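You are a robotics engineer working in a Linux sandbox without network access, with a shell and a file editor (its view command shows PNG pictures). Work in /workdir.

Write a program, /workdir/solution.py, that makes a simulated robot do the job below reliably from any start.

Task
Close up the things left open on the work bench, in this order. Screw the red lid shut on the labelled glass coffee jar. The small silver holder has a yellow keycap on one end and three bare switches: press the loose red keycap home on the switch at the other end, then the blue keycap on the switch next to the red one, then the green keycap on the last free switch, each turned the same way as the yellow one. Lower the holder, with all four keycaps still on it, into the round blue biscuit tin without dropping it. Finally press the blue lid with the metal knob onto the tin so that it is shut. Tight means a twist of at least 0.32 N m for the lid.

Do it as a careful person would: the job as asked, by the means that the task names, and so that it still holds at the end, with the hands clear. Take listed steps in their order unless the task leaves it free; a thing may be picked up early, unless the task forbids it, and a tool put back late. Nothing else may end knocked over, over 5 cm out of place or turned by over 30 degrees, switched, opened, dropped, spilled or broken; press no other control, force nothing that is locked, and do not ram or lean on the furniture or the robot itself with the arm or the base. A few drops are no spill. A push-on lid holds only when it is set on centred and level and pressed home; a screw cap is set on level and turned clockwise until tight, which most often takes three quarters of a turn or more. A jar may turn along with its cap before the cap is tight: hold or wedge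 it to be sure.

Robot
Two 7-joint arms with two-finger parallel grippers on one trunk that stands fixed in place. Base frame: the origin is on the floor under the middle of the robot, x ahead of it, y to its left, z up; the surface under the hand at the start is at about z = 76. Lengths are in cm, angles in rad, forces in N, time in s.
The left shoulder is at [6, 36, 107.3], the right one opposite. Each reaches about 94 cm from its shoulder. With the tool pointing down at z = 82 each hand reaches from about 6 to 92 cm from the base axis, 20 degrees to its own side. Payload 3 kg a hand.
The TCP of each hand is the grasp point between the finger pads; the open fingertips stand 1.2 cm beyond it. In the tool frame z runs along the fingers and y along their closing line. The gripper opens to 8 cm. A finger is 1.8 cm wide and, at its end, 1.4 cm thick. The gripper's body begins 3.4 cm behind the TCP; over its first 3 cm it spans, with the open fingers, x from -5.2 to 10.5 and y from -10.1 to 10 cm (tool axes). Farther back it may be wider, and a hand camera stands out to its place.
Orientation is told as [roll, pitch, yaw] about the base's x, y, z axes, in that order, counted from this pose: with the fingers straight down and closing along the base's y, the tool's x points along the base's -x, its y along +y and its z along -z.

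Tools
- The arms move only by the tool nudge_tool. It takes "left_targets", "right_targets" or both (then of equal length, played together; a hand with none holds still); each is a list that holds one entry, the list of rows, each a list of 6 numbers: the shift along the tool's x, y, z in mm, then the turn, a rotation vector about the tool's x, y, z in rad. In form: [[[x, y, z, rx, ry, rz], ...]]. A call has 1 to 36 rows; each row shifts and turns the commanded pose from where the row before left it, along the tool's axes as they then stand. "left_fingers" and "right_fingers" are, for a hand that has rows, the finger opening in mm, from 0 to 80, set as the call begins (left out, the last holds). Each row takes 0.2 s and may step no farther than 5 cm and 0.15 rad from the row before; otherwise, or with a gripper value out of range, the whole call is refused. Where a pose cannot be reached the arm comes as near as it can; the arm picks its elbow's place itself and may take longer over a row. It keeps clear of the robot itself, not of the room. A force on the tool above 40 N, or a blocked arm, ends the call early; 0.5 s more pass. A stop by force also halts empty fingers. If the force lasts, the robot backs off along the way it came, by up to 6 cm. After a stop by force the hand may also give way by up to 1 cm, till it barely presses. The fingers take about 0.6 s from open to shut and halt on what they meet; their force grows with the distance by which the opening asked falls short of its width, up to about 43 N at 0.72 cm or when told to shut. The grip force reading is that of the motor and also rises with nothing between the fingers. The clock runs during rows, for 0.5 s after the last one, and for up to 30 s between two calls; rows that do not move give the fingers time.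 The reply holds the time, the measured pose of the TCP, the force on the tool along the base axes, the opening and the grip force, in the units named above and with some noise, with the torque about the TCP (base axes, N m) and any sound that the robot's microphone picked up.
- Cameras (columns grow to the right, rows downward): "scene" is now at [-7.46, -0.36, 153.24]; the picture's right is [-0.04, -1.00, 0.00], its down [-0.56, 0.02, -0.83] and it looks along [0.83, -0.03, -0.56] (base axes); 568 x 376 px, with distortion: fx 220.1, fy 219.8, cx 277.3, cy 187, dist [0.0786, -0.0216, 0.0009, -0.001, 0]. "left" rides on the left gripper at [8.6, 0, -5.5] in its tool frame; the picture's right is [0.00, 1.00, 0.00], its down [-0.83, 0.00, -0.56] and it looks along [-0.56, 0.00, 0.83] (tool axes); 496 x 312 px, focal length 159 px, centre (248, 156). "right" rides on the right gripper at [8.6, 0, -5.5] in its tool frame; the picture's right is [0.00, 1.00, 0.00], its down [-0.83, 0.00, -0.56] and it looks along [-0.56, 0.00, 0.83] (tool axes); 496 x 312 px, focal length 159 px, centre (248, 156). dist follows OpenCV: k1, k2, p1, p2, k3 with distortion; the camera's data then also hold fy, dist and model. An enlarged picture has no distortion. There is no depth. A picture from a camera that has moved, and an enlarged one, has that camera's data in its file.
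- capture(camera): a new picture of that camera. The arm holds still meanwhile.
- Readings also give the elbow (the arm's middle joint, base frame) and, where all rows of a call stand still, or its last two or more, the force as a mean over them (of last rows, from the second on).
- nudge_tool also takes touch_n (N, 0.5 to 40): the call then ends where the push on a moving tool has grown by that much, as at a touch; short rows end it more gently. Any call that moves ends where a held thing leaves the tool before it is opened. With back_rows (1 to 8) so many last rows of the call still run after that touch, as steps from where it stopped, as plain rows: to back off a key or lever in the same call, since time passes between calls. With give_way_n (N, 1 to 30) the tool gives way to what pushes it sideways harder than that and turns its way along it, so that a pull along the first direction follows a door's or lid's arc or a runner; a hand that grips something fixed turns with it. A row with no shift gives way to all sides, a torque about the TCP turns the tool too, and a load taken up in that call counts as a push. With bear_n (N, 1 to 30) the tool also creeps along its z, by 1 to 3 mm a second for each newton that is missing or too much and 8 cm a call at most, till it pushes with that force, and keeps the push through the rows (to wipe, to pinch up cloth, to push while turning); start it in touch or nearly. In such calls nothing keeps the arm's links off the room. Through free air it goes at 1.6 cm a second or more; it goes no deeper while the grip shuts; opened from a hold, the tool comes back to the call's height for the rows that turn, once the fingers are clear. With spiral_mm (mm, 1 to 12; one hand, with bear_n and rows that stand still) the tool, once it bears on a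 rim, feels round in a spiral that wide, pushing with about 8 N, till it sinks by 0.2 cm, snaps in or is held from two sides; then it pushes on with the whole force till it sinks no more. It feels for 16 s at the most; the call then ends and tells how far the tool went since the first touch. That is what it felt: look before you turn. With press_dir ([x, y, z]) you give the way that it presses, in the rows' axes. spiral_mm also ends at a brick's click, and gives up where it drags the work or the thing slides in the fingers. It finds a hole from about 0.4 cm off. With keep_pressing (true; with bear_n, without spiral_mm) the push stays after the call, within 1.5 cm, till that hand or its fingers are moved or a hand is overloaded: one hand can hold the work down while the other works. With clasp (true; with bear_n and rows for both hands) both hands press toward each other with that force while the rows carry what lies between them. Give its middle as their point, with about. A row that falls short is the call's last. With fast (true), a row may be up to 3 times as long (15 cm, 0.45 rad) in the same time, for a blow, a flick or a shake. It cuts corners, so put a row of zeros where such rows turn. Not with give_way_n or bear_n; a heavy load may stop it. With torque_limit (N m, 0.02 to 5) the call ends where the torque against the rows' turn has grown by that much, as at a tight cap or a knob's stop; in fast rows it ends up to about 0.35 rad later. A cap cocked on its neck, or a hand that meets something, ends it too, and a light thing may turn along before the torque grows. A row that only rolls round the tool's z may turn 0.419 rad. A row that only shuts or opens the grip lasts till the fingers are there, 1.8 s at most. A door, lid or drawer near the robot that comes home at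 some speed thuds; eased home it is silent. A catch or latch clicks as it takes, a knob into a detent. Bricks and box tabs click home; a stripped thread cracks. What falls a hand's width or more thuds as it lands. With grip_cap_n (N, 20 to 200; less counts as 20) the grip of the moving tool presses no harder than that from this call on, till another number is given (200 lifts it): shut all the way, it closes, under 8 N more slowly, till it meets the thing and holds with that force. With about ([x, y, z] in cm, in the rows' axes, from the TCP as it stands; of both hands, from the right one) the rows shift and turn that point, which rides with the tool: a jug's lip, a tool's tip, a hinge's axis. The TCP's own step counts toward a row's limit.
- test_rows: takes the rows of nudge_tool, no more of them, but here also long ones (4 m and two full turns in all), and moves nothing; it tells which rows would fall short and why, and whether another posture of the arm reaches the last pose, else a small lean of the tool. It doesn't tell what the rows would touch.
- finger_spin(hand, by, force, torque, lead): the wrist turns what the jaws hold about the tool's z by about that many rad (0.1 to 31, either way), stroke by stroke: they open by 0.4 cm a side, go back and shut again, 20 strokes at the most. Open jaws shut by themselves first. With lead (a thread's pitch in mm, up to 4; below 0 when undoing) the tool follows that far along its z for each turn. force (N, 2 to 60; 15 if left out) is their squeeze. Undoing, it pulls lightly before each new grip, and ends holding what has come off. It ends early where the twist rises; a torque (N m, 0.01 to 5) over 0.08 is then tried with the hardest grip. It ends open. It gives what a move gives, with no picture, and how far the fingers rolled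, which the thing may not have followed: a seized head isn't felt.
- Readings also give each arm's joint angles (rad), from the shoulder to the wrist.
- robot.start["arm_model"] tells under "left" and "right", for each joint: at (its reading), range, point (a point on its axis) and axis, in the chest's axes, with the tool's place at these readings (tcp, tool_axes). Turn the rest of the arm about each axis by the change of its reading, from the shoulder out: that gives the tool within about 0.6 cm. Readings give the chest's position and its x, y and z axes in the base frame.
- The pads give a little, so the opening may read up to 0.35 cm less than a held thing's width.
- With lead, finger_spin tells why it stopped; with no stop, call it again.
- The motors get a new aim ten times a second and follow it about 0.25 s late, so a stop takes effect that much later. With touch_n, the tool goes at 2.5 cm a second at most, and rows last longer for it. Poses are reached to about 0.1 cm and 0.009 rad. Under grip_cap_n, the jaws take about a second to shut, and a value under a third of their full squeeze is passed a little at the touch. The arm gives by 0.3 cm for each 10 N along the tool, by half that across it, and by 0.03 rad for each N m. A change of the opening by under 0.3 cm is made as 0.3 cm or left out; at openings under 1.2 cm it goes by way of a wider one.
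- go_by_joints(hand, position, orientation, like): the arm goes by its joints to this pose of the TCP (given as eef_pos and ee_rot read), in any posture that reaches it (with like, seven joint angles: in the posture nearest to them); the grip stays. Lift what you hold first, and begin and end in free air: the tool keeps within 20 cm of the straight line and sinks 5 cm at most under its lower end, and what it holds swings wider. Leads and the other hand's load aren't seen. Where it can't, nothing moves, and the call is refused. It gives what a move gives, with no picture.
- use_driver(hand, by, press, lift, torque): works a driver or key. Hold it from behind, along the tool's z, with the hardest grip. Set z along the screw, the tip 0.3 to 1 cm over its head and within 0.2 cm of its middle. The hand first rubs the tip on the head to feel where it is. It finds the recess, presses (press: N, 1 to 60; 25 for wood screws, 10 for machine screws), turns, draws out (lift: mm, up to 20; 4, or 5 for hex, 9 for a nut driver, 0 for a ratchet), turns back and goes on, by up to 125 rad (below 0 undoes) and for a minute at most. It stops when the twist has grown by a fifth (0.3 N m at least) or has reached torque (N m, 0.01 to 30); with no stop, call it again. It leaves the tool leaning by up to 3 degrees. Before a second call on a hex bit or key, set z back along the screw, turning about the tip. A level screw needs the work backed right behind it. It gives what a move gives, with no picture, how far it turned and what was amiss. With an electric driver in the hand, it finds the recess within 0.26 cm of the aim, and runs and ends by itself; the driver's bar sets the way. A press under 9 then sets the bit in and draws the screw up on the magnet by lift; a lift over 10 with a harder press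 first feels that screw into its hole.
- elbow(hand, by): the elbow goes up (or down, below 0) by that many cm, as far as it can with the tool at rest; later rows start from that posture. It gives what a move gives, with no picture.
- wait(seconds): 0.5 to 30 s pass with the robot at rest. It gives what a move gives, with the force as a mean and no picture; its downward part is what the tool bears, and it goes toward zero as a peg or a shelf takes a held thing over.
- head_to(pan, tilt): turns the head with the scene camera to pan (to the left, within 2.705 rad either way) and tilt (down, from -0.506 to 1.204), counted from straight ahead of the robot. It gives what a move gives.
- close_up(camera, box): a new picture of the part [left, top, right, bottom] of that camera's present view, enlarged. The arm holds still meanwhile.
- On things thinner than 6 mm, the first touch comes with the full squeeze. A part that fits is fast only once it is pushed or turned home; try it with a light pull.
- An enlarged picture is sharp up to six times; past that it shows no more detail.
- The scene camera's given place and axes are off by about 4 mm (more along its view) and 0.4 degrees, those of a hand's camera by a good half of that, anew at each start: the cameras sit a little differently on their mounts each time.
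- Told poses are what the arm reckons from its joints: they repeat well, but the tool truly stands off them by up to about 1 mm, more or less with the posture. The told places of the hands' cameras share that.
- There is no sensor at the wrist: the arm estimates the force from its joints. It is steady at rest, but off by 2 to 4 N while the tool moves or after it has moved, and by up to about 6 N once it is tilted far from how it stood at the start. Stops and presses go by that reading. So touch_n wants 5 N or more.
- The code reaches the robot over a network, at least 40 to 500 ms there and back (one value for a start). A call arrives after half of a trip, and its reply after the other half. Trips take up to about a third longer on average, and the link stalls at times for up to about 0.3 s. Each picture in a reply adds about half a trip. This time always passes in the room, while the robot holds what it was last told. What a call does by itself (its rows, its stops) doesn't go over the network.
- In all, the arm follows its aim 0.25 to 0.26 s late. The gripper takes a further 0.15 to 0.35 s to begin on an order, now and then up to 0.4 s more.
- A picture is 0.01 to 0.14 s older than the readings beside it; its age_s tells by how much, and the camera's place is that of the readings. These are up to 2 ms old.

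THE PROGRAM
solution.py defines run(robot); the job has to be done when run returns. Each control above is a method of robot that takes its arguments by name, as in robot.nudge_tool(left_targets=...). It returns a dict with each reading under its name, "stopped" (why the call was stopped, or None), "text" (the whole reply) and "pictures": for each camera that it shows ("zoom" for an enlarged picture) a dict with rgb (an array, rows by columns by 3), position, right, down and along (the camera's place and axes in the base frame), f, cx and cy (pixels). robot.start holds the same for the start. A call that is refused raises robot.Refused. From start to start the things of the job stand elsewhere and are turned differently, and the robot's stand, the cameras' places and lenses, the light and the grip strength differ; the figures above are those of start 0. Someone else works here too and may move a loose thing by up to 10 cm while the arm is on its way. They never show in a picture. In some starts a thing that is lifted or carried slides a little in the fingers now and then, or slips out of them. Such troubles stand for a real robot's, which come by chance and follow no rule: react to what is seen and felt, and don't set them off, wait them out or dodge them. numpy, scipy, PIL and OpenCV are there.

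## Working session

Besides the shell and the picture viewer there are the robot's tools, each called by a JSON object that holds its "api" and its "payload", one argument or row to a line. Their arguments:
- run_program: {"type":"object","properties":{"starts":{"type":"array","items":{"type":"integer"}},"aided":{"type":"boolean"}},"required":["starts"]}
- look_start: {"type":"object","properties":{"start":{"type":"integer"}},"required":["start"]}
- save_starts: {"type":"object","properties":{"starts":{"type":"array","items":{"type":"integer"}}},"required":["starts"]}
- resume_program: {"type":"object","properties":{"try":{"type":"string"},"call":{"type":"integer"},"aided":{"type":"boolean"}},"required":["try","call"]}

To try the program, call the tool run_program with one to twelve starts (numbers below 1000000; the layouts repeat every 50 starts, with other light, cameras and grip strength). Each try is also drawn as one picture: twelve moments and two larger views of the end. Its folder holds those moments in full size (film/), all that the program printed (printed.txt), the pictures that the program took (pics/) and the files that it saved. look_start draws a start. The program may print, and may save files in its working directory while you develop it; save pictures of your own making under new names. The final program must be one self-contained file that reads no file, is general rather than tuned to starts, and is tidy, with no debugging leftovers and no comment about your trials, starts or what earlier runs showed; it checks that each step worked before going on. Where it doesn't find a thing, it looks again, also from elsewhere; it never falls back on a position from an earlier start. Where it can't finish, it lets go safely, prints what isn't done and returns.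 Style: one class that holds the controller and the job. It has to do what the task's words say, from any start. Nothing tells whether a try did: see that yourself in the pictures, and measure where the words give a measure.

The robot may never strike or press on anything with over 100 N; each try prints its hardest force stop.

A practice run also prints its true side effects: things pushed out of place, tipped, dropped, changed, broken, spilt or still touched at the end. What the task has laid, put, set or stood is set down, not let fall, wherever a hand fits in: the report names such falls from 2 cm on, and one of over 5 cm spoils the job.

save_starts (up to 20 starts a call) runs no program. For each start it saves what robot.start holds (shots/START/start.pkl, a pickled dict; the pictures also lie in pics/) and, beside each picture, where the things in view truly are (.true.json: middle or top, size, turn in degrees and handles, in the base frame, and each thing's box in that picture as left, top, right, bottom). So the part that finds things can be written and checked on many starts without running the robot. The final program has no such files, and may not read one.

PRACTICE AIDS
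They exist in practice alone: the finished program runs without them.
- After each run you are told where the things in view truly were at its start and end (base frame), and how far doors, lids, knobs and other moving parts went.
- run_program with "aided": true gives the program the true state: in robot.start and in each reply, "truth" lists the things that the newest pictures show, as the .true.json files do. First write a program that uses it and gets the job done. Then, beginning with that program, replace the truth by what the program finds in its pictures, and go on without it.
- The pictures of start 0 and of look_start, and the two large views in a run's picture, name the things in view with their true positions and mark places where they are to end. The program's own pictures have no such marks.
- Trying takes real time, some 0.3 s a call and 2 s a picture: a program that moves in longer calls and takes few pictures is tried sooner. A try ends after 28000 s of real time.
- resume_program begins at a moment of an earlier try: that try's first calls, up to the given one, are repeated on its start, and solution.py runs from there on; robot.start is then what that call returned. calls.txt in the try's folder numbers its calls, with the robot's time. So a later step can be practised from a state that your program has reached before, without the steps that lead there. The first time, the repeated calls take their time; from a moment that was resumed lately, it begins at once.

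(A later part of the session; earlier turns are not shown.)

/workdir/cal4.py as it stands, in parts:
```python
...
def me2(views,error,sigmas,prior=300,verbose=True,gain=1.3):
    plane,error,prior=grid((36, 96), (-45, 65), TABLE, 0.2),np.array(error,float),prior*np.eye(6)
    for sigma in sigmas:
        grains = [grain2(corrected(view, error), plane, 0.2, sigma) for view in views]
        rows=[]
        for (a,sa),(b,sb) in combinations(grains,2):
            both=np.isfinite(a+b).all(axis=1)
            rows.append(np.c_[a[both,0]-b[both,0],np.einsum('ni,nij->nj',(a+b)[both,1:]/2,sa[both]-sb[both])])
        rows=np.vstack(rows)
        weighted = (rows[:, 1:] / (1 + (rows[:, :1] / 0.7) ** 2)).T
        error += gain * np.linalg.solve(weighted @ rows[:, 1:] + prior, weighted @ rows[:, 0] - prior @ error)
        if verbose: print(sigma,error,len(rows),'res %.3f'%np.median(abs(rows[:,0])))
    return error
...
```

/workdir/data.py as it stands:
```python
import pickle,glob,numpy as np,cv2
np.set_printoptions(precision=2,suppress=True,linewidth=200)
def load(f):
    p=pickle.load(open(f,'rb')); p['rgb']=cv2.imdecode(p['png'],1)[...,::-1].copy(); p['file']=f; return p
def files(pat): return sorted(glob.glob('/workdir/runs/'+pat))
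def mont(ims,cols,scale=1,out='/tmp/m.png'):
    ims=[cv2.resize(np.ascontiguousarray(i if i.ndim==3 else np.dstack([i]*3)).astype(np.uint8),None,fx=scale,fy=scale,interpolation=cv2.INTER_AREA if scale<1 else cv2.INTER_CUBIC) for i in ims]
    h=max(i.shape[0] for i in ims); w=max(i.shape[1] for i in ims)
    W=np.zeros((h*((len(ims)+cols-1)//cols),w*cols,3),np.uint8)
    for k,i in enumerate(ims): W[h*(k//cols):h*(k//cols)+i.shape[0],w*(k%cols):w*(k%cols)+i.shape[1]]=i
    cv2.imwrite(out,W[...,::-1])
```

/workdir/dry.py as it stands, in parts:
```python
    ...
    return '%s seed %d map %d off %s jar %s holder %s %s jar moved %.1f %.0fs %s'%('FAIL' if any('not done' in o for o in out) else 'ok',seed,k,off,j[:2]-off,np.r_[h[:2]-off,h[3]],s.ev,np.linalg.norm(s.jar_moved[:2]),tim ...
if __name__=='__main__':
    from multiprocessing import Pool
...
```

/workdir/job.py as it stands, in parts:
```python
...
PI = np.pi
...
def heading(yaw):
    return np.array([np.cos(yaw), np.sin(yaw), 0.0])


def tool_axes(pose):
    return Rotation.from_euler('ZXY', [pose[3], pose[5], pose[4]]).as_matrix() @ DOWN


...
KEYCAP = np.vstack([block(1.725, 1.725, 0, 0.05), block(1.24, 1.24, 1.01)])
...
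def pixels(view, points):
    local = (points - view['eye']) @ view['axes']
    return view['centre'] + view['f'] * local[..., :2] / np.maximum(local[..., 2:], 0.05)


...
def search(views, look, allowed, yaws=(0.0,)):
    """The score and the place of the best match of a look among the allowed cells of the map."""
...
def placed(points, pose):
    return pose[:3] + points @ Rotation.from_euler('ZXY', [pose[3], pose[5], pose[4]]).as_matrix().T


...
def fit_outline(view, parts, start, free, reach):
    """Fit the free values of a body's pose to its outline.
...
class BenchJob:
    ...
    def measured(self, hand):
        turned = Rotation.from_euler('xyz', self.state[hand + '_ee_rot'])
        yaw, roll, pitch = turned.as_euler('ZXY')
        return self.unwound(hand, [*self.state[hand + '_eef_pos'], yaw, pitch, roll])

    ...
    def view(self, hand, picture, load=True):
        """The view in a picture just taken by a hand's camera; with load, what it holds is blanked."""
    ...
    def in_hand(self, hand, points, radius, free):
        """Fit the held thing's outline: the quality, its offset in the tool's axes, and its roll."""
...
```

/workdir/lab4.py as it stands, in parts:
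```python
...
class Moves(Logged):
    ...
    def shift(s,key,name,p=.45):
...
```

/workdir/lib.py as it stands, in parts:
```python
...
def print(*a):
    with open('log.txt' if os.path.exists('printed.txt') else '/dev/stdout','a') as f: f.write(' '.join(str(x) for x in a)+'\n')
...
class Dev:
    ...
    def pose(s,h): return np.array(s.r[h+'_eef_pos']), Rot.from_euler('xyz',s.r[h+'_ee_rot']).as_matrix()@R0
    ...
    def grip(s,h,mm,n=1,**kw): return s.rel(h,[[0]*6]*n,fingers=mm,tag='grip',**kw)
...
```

```bash
cd /workdir && python chk.py 055 | cut -c1-200; grep -nE "TROUBLE|leant|DRIFT|REFUSED|above|40 N" runs/055_*/log.txt | cut -c1-260
```

```text
055_start200 r -4.0/1.5/0 b -1.3/1.5/0 g 1.3/1.5/0 y 3.8/1.5/0 Htilt 0 Tz 0.1,0.28 snaps 4 presses 3 putback 2 other set()
055_start201 r -4.0/1.5/0 b -1.3/1.5/-2 g 1.3/1.5/0 y 3.9/1.5/0 Htilt 0 Tz -0.18,-0.11 snaps 4 presses 3 putback 3 other set()
055_start202 r -4.0/1.5/0 b -1.3/1.5/0 g 1.3/1.5/0 y 3.9/1.5/0 Htilt 0 Tz -0.18,-0.25 snaps 4 presses 4 putback 2 other set()
055_start203 r -4.0/1.5/0 b -1.4/1.5/0 g 1.3/1.5/-2 y 3.9/1.5/0 Htilt 0 Tz -0.28,-0.26 snaps 4 presses 3 putback 5 other set()
055_start204 r -3.9/1.5/2 b -1.3/1.5/2 g 1.3/1.5/0 y 4.0/1.5/0 Htilt 0 Tz -0.29,-0.34,-0.47 snaps 4 presses 8 putback 4 other set()
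055_start205 r -3.8/1.5/0 b -1.3/1.5/0 g 1.3/1.5/0 y 3.9/1.5/0 Htilt 0 Tz 0.01,0.14 snaps 4 presses 3 putback 4 other set()
055_start206 r -3.9/1.5/0 b -1.2/1.5/0 g 1.4/1.5/-2 y 3.9/1.5/0 Htilt 0 Tz 0.01,0.07 snaps 4 presses 3 putback 6 other set()
055_start207 r -4.0/1.5/0 b -1.4/1.5/0 g 1.2/1.5/0 y 3.8/1.5/0 Htilt 0 Tz -0.17,-0.03 snaps 4 presses 4 putback 7 other set() 
    slide 223 lay_on_switch<fit_keycap<_run_code [0.18 0.14 1.07] -> [0.16 0.01 0.51] tilt 11->1 g 1.67 
    slide 302 lay_on_switch<fit_keycap<_run_code [0.03 0.09 0.91] -> [0.14 0.05 0.58] tilt 8->1 g 1.67
055_start208 r -3.8/1.5/0 b -1.3/1.5/0 g 1.3/1.5/0 y 4.0/1.5/0 Htilt 0 Tz -0.26,-0.14 snaps 4 presses 3 putback 1 other set()
055_start209 r -3.9/1.5/0 b -1.3/1.5/0 g 1.2/1.5/-2 y 3.9/1.5/0 Htilt 0 Tz -0.08,-0.08 snaps 4 presses 3 putback 4 other set()
055_start210 r -3.8/1.5/0 b -1.2/1.5/0 g 1.3/1.5/0 y 3.9/1.5/0 Htilt 0 Tz 0.2,0.24,-0.03 snaps 4 presses 3 putback 6 other set()
055_start211 r -3.9/1.5/0 b -1.3/1.5/0 g 1.3/1.5/0 y 3.9/1.5/0 Htilt 0 Tz 0.11,-0.14 snaps 4 presses 3 putback 7 other set()
runs/055_start200/log.txt:319:208 464.7 l set_fingers<pinch_keycap<take [69.33  0.42 77.22 -2.03  0.    0.  ] F [1.0, -0.4, 1.5] Tz 0.1 g 1.66 5.3  ['stopped in row 1 (left hand): the force on the tool passed its limit at 40 N (the readings are from after the 
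runs/055_start200/log.txt:368:DRIFT holder [72.1, -13.8, 78.2] 135.0 -> [72.3, -13.7, 77.4] 135.0 tilt 0
runs/055_start200/log.txt:400:263 593.8 r set_fingers<open_hand<shut_tin [ 69.69 -17.38  86.19   0.     0.     0.  ] F [-1.1, -0.5, 1.2] Tz -0.02 g 4.01 0.0  ['stopped in row 1 (right hand): the force on the tool passed its limit at 40 N (the readings are from
runs/055_start203/log.txt:120:REFUSED go_by_joints it found no way there; nothing moved
runs/055_start206/log.txt:522:DRIFT holder [73.5, -25.4, 78.1] 105.0 -> [73.9, -25.3, 77.4] 105.0 tilt 0
```

```bash
cd /workdir && grep -nE "ERR|INHAND|PRINT|set_fingers<lay_on|snap|press<| lay_on_switch<fit" runs/055_start204/log.txt | awk '/screwing/{p=1} p' | sed 's/<_run_code//; s/yaw/y/; s/Tz [-0-9.]* //; s/  */ /g' | cut -c1-175 | head -100
```

```text
144:PRINT done: screwing the jar shut
151: ERR left red keycap [-0.15 0. ] y -0.007 tilt 0 seen 0.0 76.0 [76.0, 76.9]
158: ERR left red keycap [-0.13 0.06] y 0.022 tilt 0 seen 0.0 76.0 [76.0, 76.9]
177: ERR left red keycap [-0.11 -0.02] y -0.007 tilt 0 seen 0.0 76.0 [76.0, 76.9]
184: ERR left red keycap [-0.1 -0.02] y -0.001 tilt 0 seen 0.0 76.0 [76.0, 76.9]
193: INHAND red keycap q 0.93 [-0.01 -0.01 -0.14] roll -0.148 ('true', array([-0.02, 0.06, 0.54]), 9)
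199: ERR left holder [-0.14 0.02] y 0.012 tilt 0 seen 0.0 76.0 [76.0, 77.9]
201: INHAND red keycap q 0.68 [-0.24 0.22 -0.1 ] roll -0.150 ('true', array([-0.07, 0.07, 0.41]), 8)
202:140 346.2 l lay_on_switch<fit_keycap [75.77 7.52 79.83 -2.89 -0. 0. ] F [-2.0, -2.5, 0.5] g 1.64 8.3 ([75.9, 7.4, 79.4], 8) 
208:146 353.6 l lay_on_switch<fit_keycap [75.87 7.51 79.03 -2.89 -0. -0.01] F [-1.1, -2.0, 2.7] g 1.64 8.5 ([76.0, 7.4, 78.6], 8) 
209:147 355.3 l set_fingers<lay_on_switch<fit_keycap [75.89 7.5 78.93 -2.89 -0. -0.01] F [-1.8, -2.4, 3.3] g 2.64 0.0 
213:151 362.7 l press<press_home<fit_keycap [75.58 7.44 79.87 -2.89 0. -0. ] F [-0.7, -0.9, 3.4] g 0.0 20.9 
214:152 364.6 l press<press_home<fit_keycap [75.66 7.39 79.84 -2.89 0. -0. ] F [-0.9, -0.9, 8.1] g 0.0 21.6 
215:153 366.4 l press<press_home<fit_keycap [75.71 7.37 79.82 -2.89 0. -0. ] F [-1.4, -0.7, 12.6] g 0.0 20.9 
216:154 368.1 l press<press_home<fit_keycap [75.62 7.4 79.86 -2.89 0. -0. ] F [-0.9, -1.1, 3.4] g 0.0 21.0 
223: ERR left red keycap [-0.2 0.09] y 0.014 tilt 0 seen 0.0 77.92 [77.9, 78.9]
229: ERR left red keycap [-0.19 0.08] y 0.004 tilt 0 seen 0.0 77.92 [77.9, 78.9]
242: ERR left holder [-0.09 -0.03] y 0.007 tilt 0 seen 0.0 76.0 [76.0, 77.9]
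244: INHAND red keycap q 0.73 [-0.12 0.19 -0.11] roll -0.113 ('true', array([0.04, 0.11, 0.16]), 6)
245:171 393.1 l lay_on_switch<fit_keycap [75.61 7.23 79.43 -2.89 0. 0. ] F [-2.4, -1.1, 0.4] g 1.67 9.1 ([75.8, 7.1, 79.3], 6) 
249:175 398.4 l lay_on_switch<fit_keycap [75.6 7.25 78.75 -2.89 0. -0.01] F [-2.9, -0.4, 2.3] g 1.67 8.3 ([75.8, 7.2, 78.6], 6) 
250:176 400.3 l set_fingers<lay_on_switch<fit_keycap [75.57 7.24 78.66 -2.89 0. -0.01] F [-2.3, -0.4, 1.3] g 2.57 0.1 
254:180 408.4 l press<press_home<fit_keycap [75.65 7.23 80.03 -2.89 0. -0. ] F [-3.7, -1.8, 6.4] g 0.0 23.0 
255:181 410.3 l press<press_home<fit_keycap [75.63 7.19 79.95 -2.89 0. -0. ] F [-4.1, -1.9, 10.2] g 0.0 22.8 ['heard: snap']
256:182 411.7 l press<press_home<fit_keycap [75.63 7.19 79.96 -2.89 0. -0. ] F [-2.5, -3.5, 3.6] g 0.0 22.9 
258:PRINT done: fitting the red keycap
265: ERR left blue keycap [-0.13 0.04] y 0.001 tilt 0 seen 0.0 76.0 [76.0, 76.9]
273: ERR left blue keycap [-0.08 0. ] y -0.006 tilt 0 seen 0.0 76.0 [76.0, 76.9]
285: INHAND blue keycap q 1.00 [-0.04 -0.04 -0.12] roll 0.116 ('true', array([-0.02, -0.03, 0.59]), 7)
290: ERR left holder [-0.18 0.06] y 0.003 tilt 0 seen 0.0 76.0 [76.0, 77.9]
292: INHAND blue keycap q 0.97 [-0.37 0.01 0.05] roll 0.130 ('true', array([-0.08, -0.07, 0.51]), 7)
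293:203 454.1 l lay_on_switch<fit_keycap [73.33 6.61 79.78 -2.9 0.01 -0. ] F [-2.2, -2.9, 2.0] g 1.64 9.1 ([73.3, 6.6, 79.3], 7) 
298:208 460.4 l lay_on_switch<fit_keycap [73.41 6.65 79.14 -2.9 0. 0.01] F [-0.4, -2.0, 3.0] g 1.64 8.6 ([73.4, 6.6, 78.6], 8) 
299:209 462.2 l set_fingers<lay_on_switch<fit_keycap [73.41 6.65 79.03 -2.9 0. 0.01] F [-0.6, -2.1, -0.3] g 2.64 0.0 
303:213 469.7 l press<press_home<fit_keycap [73.12 6.61 80.07 -2.9 0. 0.01] F [-4.0, 0.7, 7.4] g 0.0 21.1 
304:214 471.6 l press<press_home<fit_keycap [73.21 6.57 79.96 -2.9 0. 0.01] F [-3.2, -0.3, 10.3] g 0.0 20.8 ['heard: snap']
305:215 473.2 l press<press_home<fit_keycap [73.16 6.6 79.97 -2.9 0. 0.01] F [-0.8, -1.8, 2.7] g 0.0 20.7 
307:PRINT done: fitting the blue keycap
314: ERR left green keycap [-0.2 0.05] y 0.014 tilt 0 seen 0.0 76.0 [76.0, 76.9]
321: ERR left green keycap [-0.17 0.05] y -0.008 tilt 0 seen 0.0 76.0 [76.0, 76.9]
332: INHAND green keycap q 0.97 [-0.21 -0.06 0.6 ] roll -0.012 ('true', array([-0.02, -0.1 , 1.15]), 0)
341: ERR left green keycap [-0.15 0.05] y -0.007 tilt 0 seen 0.0 76.0 [76.0, 76.9]
348: ERR left green keycap [-0.16 0.05] y 0.008 tilt 0 seen 0.0 76.0 [76.0, 76.9]
357: INHAND green keycap q 0.91 [-0.05 -0.16 -0.19] roll 0.131 ('true', array([ 0.01, -0.12, 0.45]), 8)
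367: ERR left green keycap [-0.19 0.07] y 0.020 tilt 0 seen 0.0 76.0 [76.0, 76.9]
374: ERR left green keycap [-0.17 0.08] y 0.016 tilt 0 seen 0.0 76.0 [76.0, 76.9]
381: ERR left green keycap [-0.12 0. ] y 0.031 tilt 0 seen 0.0 76.0 [76.0, 76.9]
397: ERR left green keycap [-0.1 0.05] y -0.002 tilt 0 seen 0.0 76.0 [76.0, 76.9]
404: ERR left green keycap [-0.12 0.05] y 0.003 tilt 0 seen 0.0 76.0 [76.0, 76.9]
413: INHAND green keycap q 0.54 [-0.14 0.43 -0.09] roll 0.146 ('true', array([-0.04, -0.04, 0.61]), 8)
422: ERR left green keycap [-0.08 0.03] y 0.008 tilt 0 seen 0.0 76.0 [76.0, 76.9]
429: ERR left green keycap [-0.1 0.05] y -0.001 tilt 0 seen 0.0 76.0 [76.0, 76.9]
438: INHAND green keycap q 0.55 [-0.03 0.47 -0.18] roll 0.115 ('true', array([-0.07, -0.06, 0.54]), 7)
444: ERR left holder [-0.15 0.02] y 0.004 tilt 0 seen 0.0 76.0 [76.0, 77.9]
446: INHAND green keycap q 1.00 [-0.37 0.01 0.03] roll 0.119 ('true', array([-0.09, 0.01, 0.52]), 8)
447:292 601.2 l lay_on_switch<fit_keycap [71.19 6.15 79.68 -2.89 -0. -0. ] F [-1.4, 0.4, 2.0] g 1.64 8.8 ([71.2, 6.1, 79.2], 8) 
453:298 608.5 l lay_on_switch<fit_keycap [71.19 6.11 79.05 -2.89 0. -0. ] F [-0.9, -1.3, 2.3] g 1.64 8.6 ([71.2, 6.1, 78.6], 7) 
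454:299 610.1 l set_fingers<lay_on_switch<fit_keycap [71.2 6.1 78.96 -2.89 0. -0. ] F [-1.4, -1.3, -0.3] g 2.64 0.1 
458:303 617.8 l press<press_home<fit_keycap [70.94 6. 79.88 -2.89 0.01 -0. ] F [-1.3, -2.8, 7.0] g 0.0 20.6 
459:304 619.6 l press<press_home<fit_keycap [70.98 5.99 79.86 -2.89 0.01 -0. ] F [-1.2, -2.8, 11.7] g 0.0 21.2 
460:305 621.4 l press<press_home<fit_keycap [71.1 5.93 79.85 -2.89 0.01 0. ] F [-2.7, -1.9, 16.0] g 0.0 20.5 
461:306 623.0 l press<press_home<fit_keycap [70.96 6. 79.92 -2.89 0. 0. ] F [-1.1, -3.0, 5.8] g 0.0 20.9 
468: ERR left green keycap [-0.12 0.01] y 0.012 tilt 0 seen 0.0 77.92 [77.9, 78.9]
474: ERR left green keycap [-0.12 0.03] y 0.009 tilt 0 seen 0.0 77.92 [77.9, 78.9]
487: ERR left holder [-0.18 0.08] y 0.006 tilt 0 seen 0.0 76.0 [76.0, 77.9]
489: INHAND green keycap q 0.93 [-0.26 0.01 -0.04] roll -0.099 ('true', array([-0.08, -0. , 0.17]), 5)
490:322 647.0 l lay_on_switch<fit_keycap [71.41 6.04 79.46 -2.89 0. -0. ] F [-2.6, -0.1, -0.2] g 1.64 8.6 ([71.6, 6.0, 79.3], 5) 
491:323 649.2 l lay_on_switch<fit_keycap [71.48 6.04 78.63 -2.89 0. -0. ] F [-1.5, 0.0, 1.3] g 1.64 8.8 ([71.6, 6.0, 78.5], 5) 
492:324 650.8 l set_fingers<lay_on_switch<fit_keycap [71.48 6.04 78.63 -2.89 0. -0. ] F [-1.5, -0.5, 0.9] g 2.54 0.2 
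496:328 658.4 l press<press_home<fit_keycap [71.28 5.96 79.88 -2.89 0. -0. ] F [-2.6, -1.1, 5.9] g 0.0 23.1 
497:329 660.3 l press<press_home<fit_keycap [71.32 5.92 79.87 -2.89 0. 0. ] F [-2.6, -1.1, 10.6] g 0.0 23.6 
498:330 662.1 l press<press_home<fit_keycap [71.42 5.89 79.88 -2.89 0.01 0. ] F [-2.8, -1.0, 13.9] g 0.0 23.3 
499:331 663.7 l press<press_home<fit_keycap [71.26 5.92 79.89 -2.89 0. 0. ] F [-1.9, -1.3, 3.5] g 0.0 23.3 
506: ERR left green keycap [-0.11 0.1 ] y 0.011 tilt 0 seen 0.0 77.92 [77.9, 78.9]
512: ERR left green keycap [-0.14 0.09] y 0.006 tilt 0 seen 0.0 77.92 [77.9, 78.9]
525: ERR left holder [-0.11 0.1 ] y 0.009 tilt 0 seen 0.0 76.0 [76.0, 77.9]
527: INHAND green keycap q 0.94 [-0.22 -0.01 0.01] roll -0.094 ('true', array([ 0.01, -0.03, 0.22]), 5)
528:347 687.6 l lay_on_switch<fit_keycap [71.39 5.96 79.42 -2.89 0. -0. ] F [-1.8, -2.3, 2.5] g 1.64 9.4 ([71.6, 5.9, 79.2], 5) 
534:353 695.5 l lay_on_switch<fit_keycap [71.44 5.95 78.78 -2.89 0. 0. ] F [-1.3, -1.8, 3.4] g 1.64 9.2 ([71.6, 5.9, 78.6], 5) 
535:354 697.3 l set_fingers<lay_on_switch<fit_keycap [71.44 5.96 78.68 -2.89 -0.01 0. ] F [-0.9, -1.7, 1.4] g 2.54 0.1 
539:358 705.1 l press<press_home<fit_keycap [71.32 5.88 79.9 -2.89 -0.01 0. ] F [-1.9, -2.3, 6.9] g 0.0 23.9 
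540:359 707.0 l press<press_home<fit_keycap [71.34 5.85 79.88 -2.89 -0. 0. ] F [-1.9, -2.3, 11.9] g 0.0 23.3 
541:360 708.9 l press<press_home<fit_keycap [71.41 5.82 79.86 -2.89 -0. 0. ] F [-2.6, -1.8, 16.8] g 0.0 23.3 
542:361 710.5 l press<press_home<fit_keycap [71.3 5.87 79.9 -2.89 -0.01 0. ] F [-1.7, -2.3, 5.5] g 0.0 23.5 
549: ERR left green keycap [-0.18 0.01] y -0.005 tilt 0 seen 0.0 77.92 [77.9, 78.9]
555: ERR left green keycap [-0.15 0.04] y -0.008 tilt 0 seen 0.0 77.92 [77.9, 78.9]
568: ERR left holder [-0.17 0.03] y 0.009 tilt 0 seen 0.0 76.0 [76.0, 77.9]
570: INHAND green keycap q 0.97 [-0.28 0.02 0.01] roll -0.053 ('true', array([-0.06, -0.04, 0.17]), 2)
571:377 734.5 l lay_on_switch<fit_keycap [71.42 5.89 79.5 -2.88 -0. 0. ] F [-0.9, -1.8, 1.5] g 1.64 8.8 ([71.5, 5.8, 79.3], 2) 
572:378 736.7 l lay_on_switch<fit_keycap [71.5 5.9 78.77 -2.88 -0. 0. ] F [-2.3, -1.7, 2.9] g 1.64 9.1 ([71.6, 5.8, 78.6], 2) 
573:379 738.6 l set_fingers<lay_on_switch<fit_keycap [71.39 5.88 78.66 -2.88 -0. 0. ] F [-1.4, -0.1, 3.1] g 2.57 0.5 
577:383 746.3 l press<press_home<fit_keycap [71.23 5.81 79.89 -2.88 -0. 0. ] F [-0.5, -1.5, 5.9] g 0.0 23.5 
578:384 748.1 l press<press_home<fit_keycap [71.25 5.77 79.87 -2.88 0. 0. ] F [-0.7, -1.2, 10.6] g 0.0 23.1 
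579:385 750.0 l press<press_home<fit_keycap [71.33 5.72 79.86 -2.88 0. 0. ] F [-1.2, -0.8, 15.4] g 0.0 23.6 
580:386 751.6 l press<press_home<fit_keycap [71.22 5.78 79.89 -2.88 0. 0. ] F [0.3, -1.3, 4.0] g 0.0 23.4 
587: ERR left green keycap [-0.13 0.09] y 0.000 tilt 0 seen 0.0 77.92 [77.9, 78.9]
593: ERR left green keycap [-0.15 0.09] y -0.002 tilt 0 seen 0.0 77.92 [77.9, 78.9]
607: ERR left holder [-0.13 0.01] y -0.004 tilt 0 seen 0.0 76.0 [76.0, 77.9]
609: INHAND green keycap q 0.91 [-0.12 0.14 0.01] roll -0.077 ('true', array([0.13, 0.01, 0.19]), 3)
610:403 776.6 l lay_on_switch<fit_keycap [71.21 5.96 79.5 -2.9 -0. 0. ] F [-2.7, -1.9, 0.8] g 1.67 8.3 ([71.4, 5.9, 79.3], 3) 
```

```bash
cd /workdir && cat data.py | head -40; cat mz.py; ls runs/055_start204/*held*
```

```text
import pickle,glob,numpy as np,cv2
np.set_printoptions(precision=2,suppress=True,linewidth=200)
def load(f):
    p=pickle.load(open(f,'rb')); p['rgb']=cv2.imdecode(p['png'],1)[...,::-1].copy(); p['file']=f; return p
def files(pat): return sorted(glob.glob('/workdir/runs/'+pat))
def mont(ims,cols,scale=1,out='/tmp/m.png'):
    ims=[cv2.resize(np.ascontiguousarray(i if i.ndim==3 else np.dstack([i]*3)).astype(np.uint8),None,fx=scale,fy=scale,interpolation=cv2.INTER_AREA if scale<1 else cv2.INTER_CUBIC) for i in ims]
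    h=max(i.shape[0] for i in ims); w=max(i.shape[1] for i in ims)
    W=np.zeros((h*((len(ims)+cols-1)//cols),w*cols,3),np.uint8)
    for k,i in enumerate(ims): W[h*(k//cols):h*(k//cols)+i.shape[0],w*(k%cols):w*(k%cols)+i.shape[1]]=i
    cv2.imwrite(out,W[...,::-1])
import sys,glob,cv2,numpy as np,json,os
d,a,b=sys.argv[1],int(sys.argv[2]),int(sys.argv[3]); W=int(sys.argv[4]) if len(sys.argv)>4 else 6
fs=sorted((int(os.path.basename(f).split('_')[0]),f) for f in glob.glob('/workdir/runs/%s/pics/*_zoom.png'%d))
ims=[]
for n,f in fs:
    if a<=n<=b:
        im=cv2.resize(cv2.imread(f),(248,156),interpolation=cv2.INTER_AREA); j=json.load(open(f[:-3]+'json'))
        cv2.putText(im,'%d %s'%(n,np.round(j['position']).astype(int).tolist()),(2,14),0,.45,(255,255,255),1,cv2.LINE_AA); ims.append(im)
while len(ims)%W: ims.append(ims[0]*0)
cv2.imwrite('/tmp/m.png',np.vstack([np.hstack(ims[i:i+W]) for i in range(0,len(ims),W)]))
runs/055_start204/p066_left_z_heldredlid.pkl
runs/055_start204/p135_left_z_heldredkeycap.pkl
runs/055_start204/p139_left_z_heldredkeycap.pkl
runs/055_start204/p170_left_z_heldredkeycap.pkl
runs/055_start204/p199_left_z_heldbluekeycap.pkl
runs/055_start204/p202_left_z_heldbluekeycap.pkl
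runs/055_start204/p230_left_z_heldgreenkeycap.pkl
runs/055_start204/p244_left_z_heldgreenkeycap.pkl
runs/055_start204/p274_left_z_heldgreenkeycap.pkl
runs/055_start204/p288_left_z_heldgreenkeycap.pkl
runs/055_start204/p291_left_z_heldgreenkeycap.pkl
runs/055_start204/p321_left_z_heldgreenkeycap.pkl
runs/055_start204/p346_left_z_heldgreenkeycap.pkl
runs/055_start204/p376_left_z_heldgreenkeycap.pkl
runs/055_start204/p402_left_z_heldgreenkeycap.pkl
```

```bash
cd /workdir && cat > ih.py <<'EOF'
"""offline in-hand refit from saved pictures"""
from data import *
import job
from job import *
class Off(BenchJob):
    def __init__(s,p):
        s.state=p['state']; s.held=p['held']; h=p['camera']
        s.shoulder={'left':np.array([6,36,107.3]),'right':np.array([6,-36,107.3])}
        s.cast={h:p['cal'][0]}; s.mount_error={h:p['cal'][1]}; s.p=p; s.places=p['places']; s.fitted=p['fitted']
    def zoom(s,hand,c,r,load=True):
        s.v=s.view(hand,s.p,load); return s.v
def fit(p):
    s=Off(p); h=p['camera']; name,grip,_=s.held[h]
    points = KEYCAP + 0.054 * (KEYCAP[:, 2:] > 0.5) * heading(PI / 2 - grip[2])
    q,o,r=s.in_hand(h,points,1.8,(0,1,2,5)); pose=s.measured(h)
    found=np.r_[pose[:3]-[0,0,grip[1]]+tool_axes(pose)@o,pose[3],0,r]
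    return s,q,o,r,placed(points,found)
if __name__=='__main__':
    import sys
    ims=[]
    for f in files(sys.argv[1]):
        p=load(f); s,q,o,r,pts=fit(p); im=p['rgb'].copy()
        for a in pixels(s.v,pts): cv2.circle(im,tuple(np.round(a).astype(int)),2,(255,255,0),-1)
        cv2.putText(im,'%s %.2f %s %.2f'%(f.split('/p')[-1][:3],q,o,r),(2,14),0,.5,(255,255,255),1,cv2.LINE_AA); ims.append(im[:,60:-60])
    mont(ims,4)
EOF
python ih.py '055_start204/p[123]*_z_held*keycap.pkl'
```

```text
(no output)
```

View /tmp/m.png

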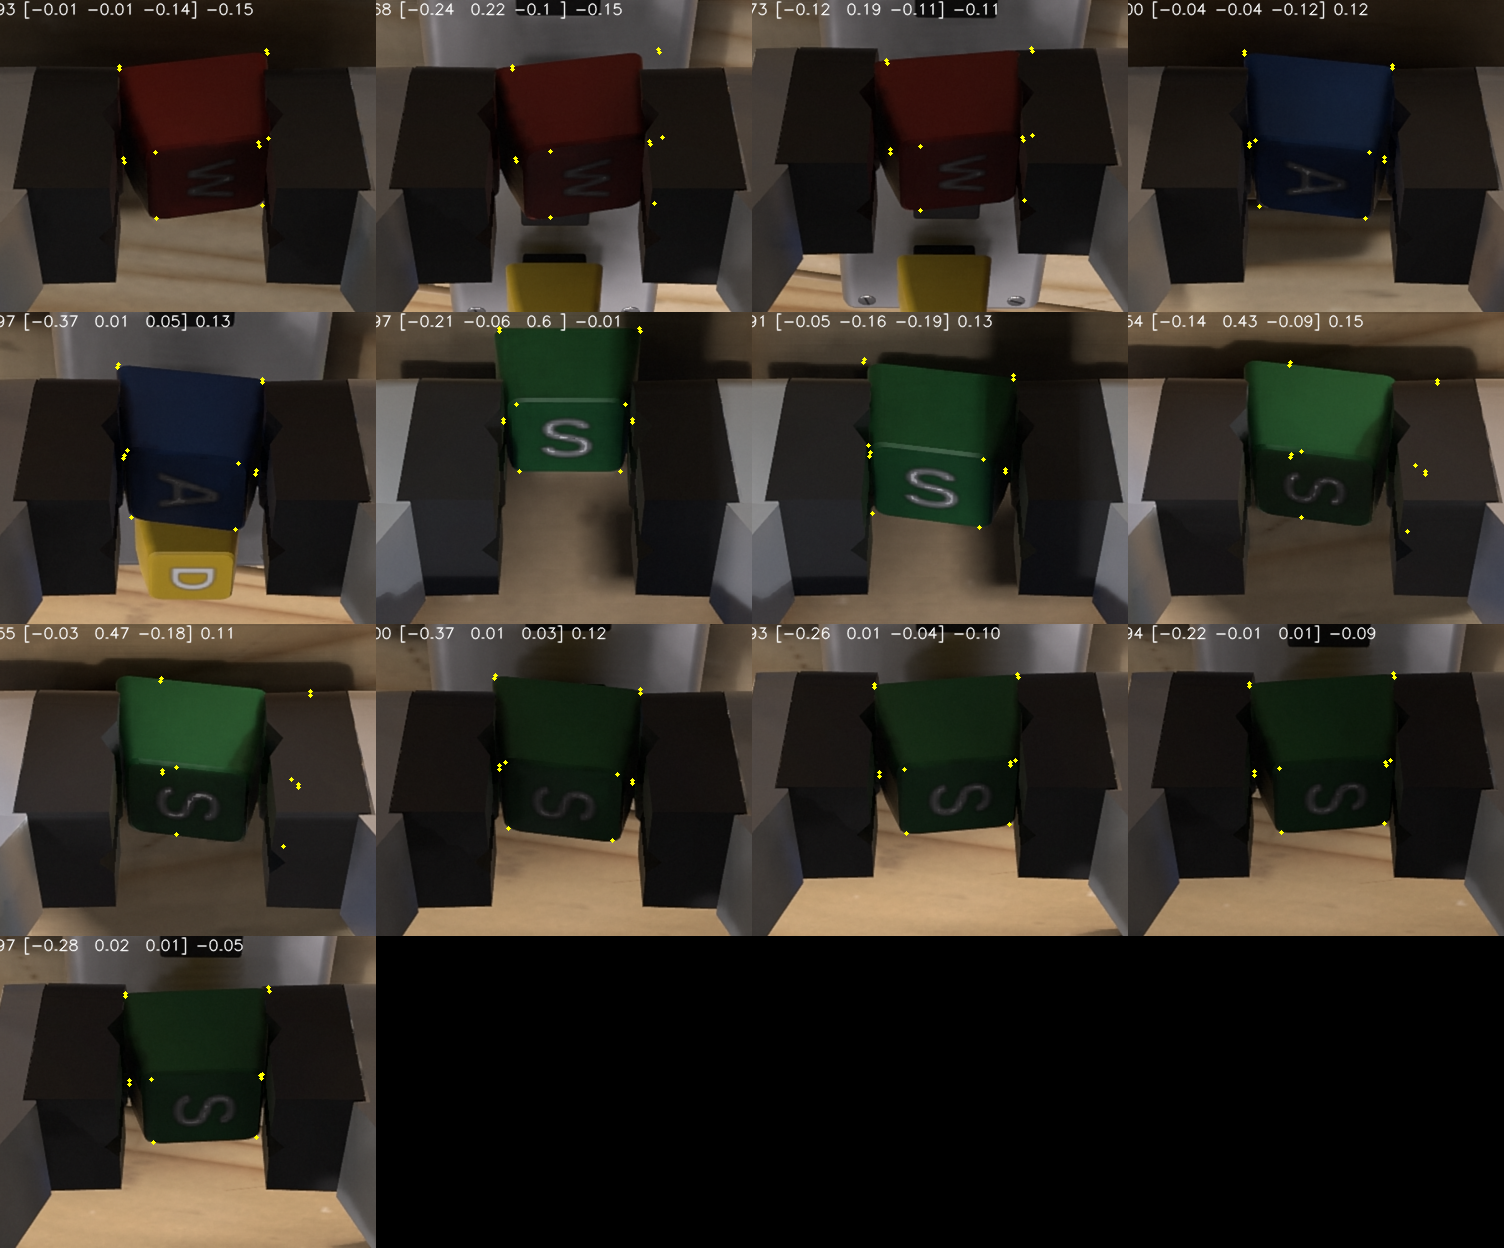

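```bash
cd /workdir && cat > ih2.py <<'EOF'
from ih import *
import re,os
rows=[]
for d in sorted(glob.glob('runs/0[3-5]*')):
    if not os.path.exists(d+'/log.txt') or int(d[5:8])<34: continue
    fs=sorted(glob.glob(d+'/p*_z_held*keycap.pkl')); prev=None
    L=open(d+'/log.txt').read().split('\n')
    for f in fs:
        p=load(f); h=p['camera']; name=p['held'][h][0]
        if name not in p['truth']: continue
        at_switch='lay_on_switch' in p['chain']; n=int(f.split('/p')[-1][:3])
        if not at_switch: prev=(n,f); continue
        i=[k for k,l in enumerate(L) if l.startswith('%3d close_up'%n)][0]
        tail=L[i:i+25]
        lay=[l for l in tail if re.search(r' [lr] lay_on_switch<fit',l)]
        if len(lay)<2: continue
        m=re.search(r'\] F .*\(\[(.*?)\], (\d+)\)',lay[1]); pose=np.array(re.search(r'\[(.*?)\]',lay[1])[1].split(),float)
        if not m or 'holder' not in p['truth']: continue
        H=p['truth']['holder']; seat=np.array(H['centre'])+SWITCH[name]*heading(np.radians(H['yaw']))
        err=(np.array(m[1].split(','),float)-seat)@tool_axes(pose)
        hp=p['places']['holder']; shift=(pose[:3]-hp[:3]-SWITCH[name]*heading(hp[3]))@tool_axes(pose)
        snap=any('snap' in l for l in tail)
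        rows.append(dict(f=f,first=prev[1] if prev and n-prev[0]<8 else None,err=err[:2],shift=shift[:2],snap=snap))
pickle.dump(rows,open('ih2.pkl','wb')); print(len(rows))
EOF
python ih2.py; cat > ih3.py <<'EOF'
from ih import *
rows=pickle.load(open('ih2.pkl','rb'))
for r in rows:
    _,r['q'],r['o'],r['r'],_=fit(load(r['f']))
    if r['first']: _,r['q1'],r['o1'],r['r1'],_=fit(load(r['first']))
pickle.dump(rows,open('ih3.pkl','wb'))
for r in rows:
    sl=r['o'][0]+.5*r['o'][2]; t=r['err'][0]-r['shift'][0]
    du=(r['o']-r['o1'])@[1,0,1.39] if r['first'] else np.nan
    if not r['snap'] or abs(sl)>.2 or abs(t)>.15 or abs(du)>.15: print(r['f'][5:22],'snap' if r['snap'] else 'MISS','err',r['err'],'shift',r['shift'],'true %.2f est %.2f du %.2f q %.2f'%(t,sl,du,r['q']),r['o'])
T=np.array([r['err'][0]-r['shift'][0] for r in rows]); print('true in-hand',T.mean(),T.std())
EOF
python ih3.py
```

```text
74
051_start39/p152_ snap err [-0.15 -0.13] shift [ 0.02 -0.04] true -0.17 est -0.07 du nan q 0.54 [-0.13  0.42  0.11]
054_start30/p162_ snap err [0.15 0.17] shift [0.27 0.05] true -0.13 est -0.29 du -0.19 q 1.00 [-0.29  0.07  0.01]
054_start30/p339_ snap err [0.25 0.24] shift [0.28 0.05] true -0.03 est -0.34 du nan q 0.56 [-0.26 -0.38 -0.17]
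054_start32/p276_ snap err [-0.09 -0.05] shift [-0.03  0.02] true -0.07 est -0.15 du -0.16 q 0.94 [-0.15 -0.02 -0.  ]
054_start39/p161_ snap err [-0.17 -0.22] shift [-0.03 -0.05] true -0.15 est -0.17 du -0.25 q 0.49 [-0.07  0.53 -0.2 ]
054_start81/p140_ snap err [0.03 0.09] shift [0.23 0.04] true -0.20 est -0.23 du -0.21 q 1.00 [-0.25  0.05  0.05]
054_start82/p367_ snap err [ 0.13 -0.06] shift [ 0.2  -0.04] true -0.06 est -0.21 du nan q 0.94 [-0.45  0.03  0.47]
054_start82/p514_ snap err [-0.04  0.23] shift [0.21 0.02] true -0.25 est -0.21 du nan q 0.72 [-0.47  0.14  0.52]
054_start83/p132_ snap err [0.   0.23] shift [0.16 0.05] true -0.16 est -0.24 du -0.13 q 0.97 [-0.26  0.06  0.04]
054_start83/p201_ snap err [0.18 0.01] shift [0.26 0.03] true -0.08 est -0.28 du -0.19 q 1.00 [-0.26  0.09 -0.05]
054_start83/p315_ snap err [-0.12  0.23] shift [-0.04  0.08] true -0.08 est -0.29 du -0.26 q 0.53 [-0.26 -0.44 -0.06]
054_start85/p155_ snap err [0.12 0.1 ] shift [ 0.27 -0.01] true -0.15 est -0.29 du -0.11 q 0.86 [-0.34  0.09  0.11]
054_start87/p137_ snap err [0.08 0.13] shift [-0.08 -0.01] true 0.16 est 0.15 du 0.08 q 0.97 [ 0.18  0.11 -0.06]
054_start87/p178_ snap err [0.05 0.16] shift [ 0.04 -0.05] true 0.01 est 0.05 du 0.21 q 1.00 [-0.01  0.08  0.14]
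055_start200/p213 snap err [ 0.21 -0.09] shift [ 0.32 -0.02] true -0.11 est -0.26 du -0.13 q 1.00 [-0.28 -0.09  0.04]
055_start201/p144 snap err [ 0.16 -0.07] shift [0.01 0.06] true 0.16 est 0.11 du 0.25 q 0.90 [ 0.12 -0.05 -0.02]
055_start202/p170 MISS err [0.21 0.09] shift [-0.03  0.08] true 0.24 est 0.09 du 0.17 q 0.70 [0.   0.17 0.18]
055_start203/p278 snap err [ 0.22 -0.02] shift [ 0.37 -0.09] true -0.15 est -0.39 du -0.16 q 0.97 [-0.47  0.02  0.15]
055_start204/p139 MISS err [0.32 0.01] shift [ 0.36 -0.05] true -0.04 est -0.29 du -0.17 q 0.68 [-0.24  0.22 -0.1 ]
055_start204/p202 snap err [ 0.16 -0.03] shift [0.34 0.04] true -0.18 est -0.34 du -0.09 q 0.97 [-0.37  0.01  0.05]
055_start204/p291 MISS err [ 0.18 -0.07] shift [ 0.31 -0.03] true -0.13 est -0.35 du -0.04 q 1.00 [-0.37  0.01  0.03]
055_start204/p321 MISS err [ 0.28 -0.05] shift [ 0.33 -0.  ] true -0.05 est -0.28 du nan q 0.93 [-0.26  0.01 -0.04]
055_start204/p346 MISS err [ 0.28 -0.05] shift [ 0.22 -0.02] true 0.06 est -0.21 du nan q 0.94 [-0.22 -0.01  0.01]
055_start204/p376 MISS err [0.26 0.05] shift [ 0.34 -0.  ] true -0.09 est -0.28 du nan q 0.97 [-0.28  0.02  0.01]
055_start205/p139 snap err [ 0.23 -0.  ] shift [0.08 0.03] true 0.15 est 0.05 du 0.10 q 0.61 [0.03 0.14 0.04]
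055_start205/p274 snap err [ 0.09 -0.07] shift [ 0.22 -0.03] true -0.14 est -0.24 du -0.19 q 1.00 [-0.27 -0.02  0.06]
055_start207/p215 MISS err [-0.28 -0.08] shift [-0.25 -0.1 ] true -0.03 est 0.24 du nan q 0.85 [0.1  0.02 0.29]
055_start207/p363 snap err [0.15 0.08] shift [ 0.23 -0.03] true -0.08 est -0.24 du -0.02 q 0.69 [-0.21  0.18 -0.07]
055_start209/p177 snap err [0.15 0.08] shift [ 0.25 -0.03] true -0.10 est -0.28 du -0.08 q 0.65 [-0.3   0.21  0.04]
true in-hand -0.014766858984497333 0.09397379691248725
```

```bash
cd /workdir && cat > ih4.py <<'EOF'
from ih import *
def fit2(p,stages):
    s=Off(p); h=p['camera']; name,grip,_=s.held[h]
    points = KEYCAP + 0.054 * (KEYCAP[:, 2:] > 0.5) * heading(PI / 2 - grip[2])
    pose=s.measured(h); view=s.zoom(h,0,0,False); turn=Rotation.from_euler('z',pose[3]).as_matrix()
    view.update(eye=(view['eye']-pose[:3]+[0,0,grip[1]])@turn, axes=turn.T@view['axes']); found=np.zeros(6)
    for free,reach in stages: q,found=fit_outline(view,[(points,hue(name))],found,free,reach)
    return q,DOWN@found[:3],found[5]
if __name__=='__main__':
  rows=pickle.load(open('ih3.pkl','rb'))
  T=np.array([r['err'][0]-r['shift'][0] for r in rows]); P=[load(r['f']) for r in rows]
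  Z=np.array([p['state'][p['camera']+'_eef_pos'][2]-p['truth'][p['held'][p['camera']][0]]['centre'][2] for p in P])-.7
  print('true z',Z.mean(),Z.std())
  def rep(tag,Q,O):
    A=np.c_[O[:,0],O[:,2],np.ones(len(O))]; c=np.linalg.lstsq(A,T,rcond=None)[0]
    A0=A[:,:2]; c0=np.linalg.lstsq(A0,T,rcond=None)[0]
    print(tag,'q',np.percentile(Q,[5,25,50]),'y',O[:,1].std().round(2),'coef',c,'res %.3f'%(T-A@c).std(),'noconst',c0,'%.3f'%np.sqrt(((T-A0@c0)**2).mean()),'mean',O.mean(0),'zerr %.2f'%(O[:,2]-Z).std())
  rep('old',np.array([r['q'] for r in rows]),np.array([r['o'] for r in rows]))
  for tag,st in (('2st',(((0,2,5),.45),((0,1,2,5),.15))),('3st',(((0,5),.45),((0,2,5),.25),((0,1,2,5),.12))),('3b',(((2,5),.45),((0,1,2,5),.2),((0,1,2,5),.12)))):
    R=[fit2(p,st) for p in P]; rep(tag,np.array([r[0] for r in R]),np.array([r[1] for r in R]))
EOF
python ih4.py
```

```text
true z -0.08864864864864734 0.156017361510726
old q [0.53 0.71 0.91] y 0.16 coef [0.48 0.11 0.05] res 0.069 noconst [0.3  0.12] 0.077 mean [-0.15  0.06  0.06] zerr 0.15
2st q [0.81 0.88 0.94] y 0.07 coef [0.47 0.09 0.05] res 0.070 noconst [0.3  0.11] 0.078 mean [-0.15  0.02  0.06] zerr 0.15
3st q [0.82 0.9  0.94] y 0.07 coef [0.47 0.1  0.05] res 0.070 noconst [0.3  0.11] 0.078 mean [-0.15  0.01  0.06] zerr 0.15
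3b q [0.71 0.85 0.93] y 0.09 coef [0.48 0.11 0.05] res 0.070 noconst [0.31 0.13] 0.078 mean [-0.15  0.02  0.06] zerr 0.15
```

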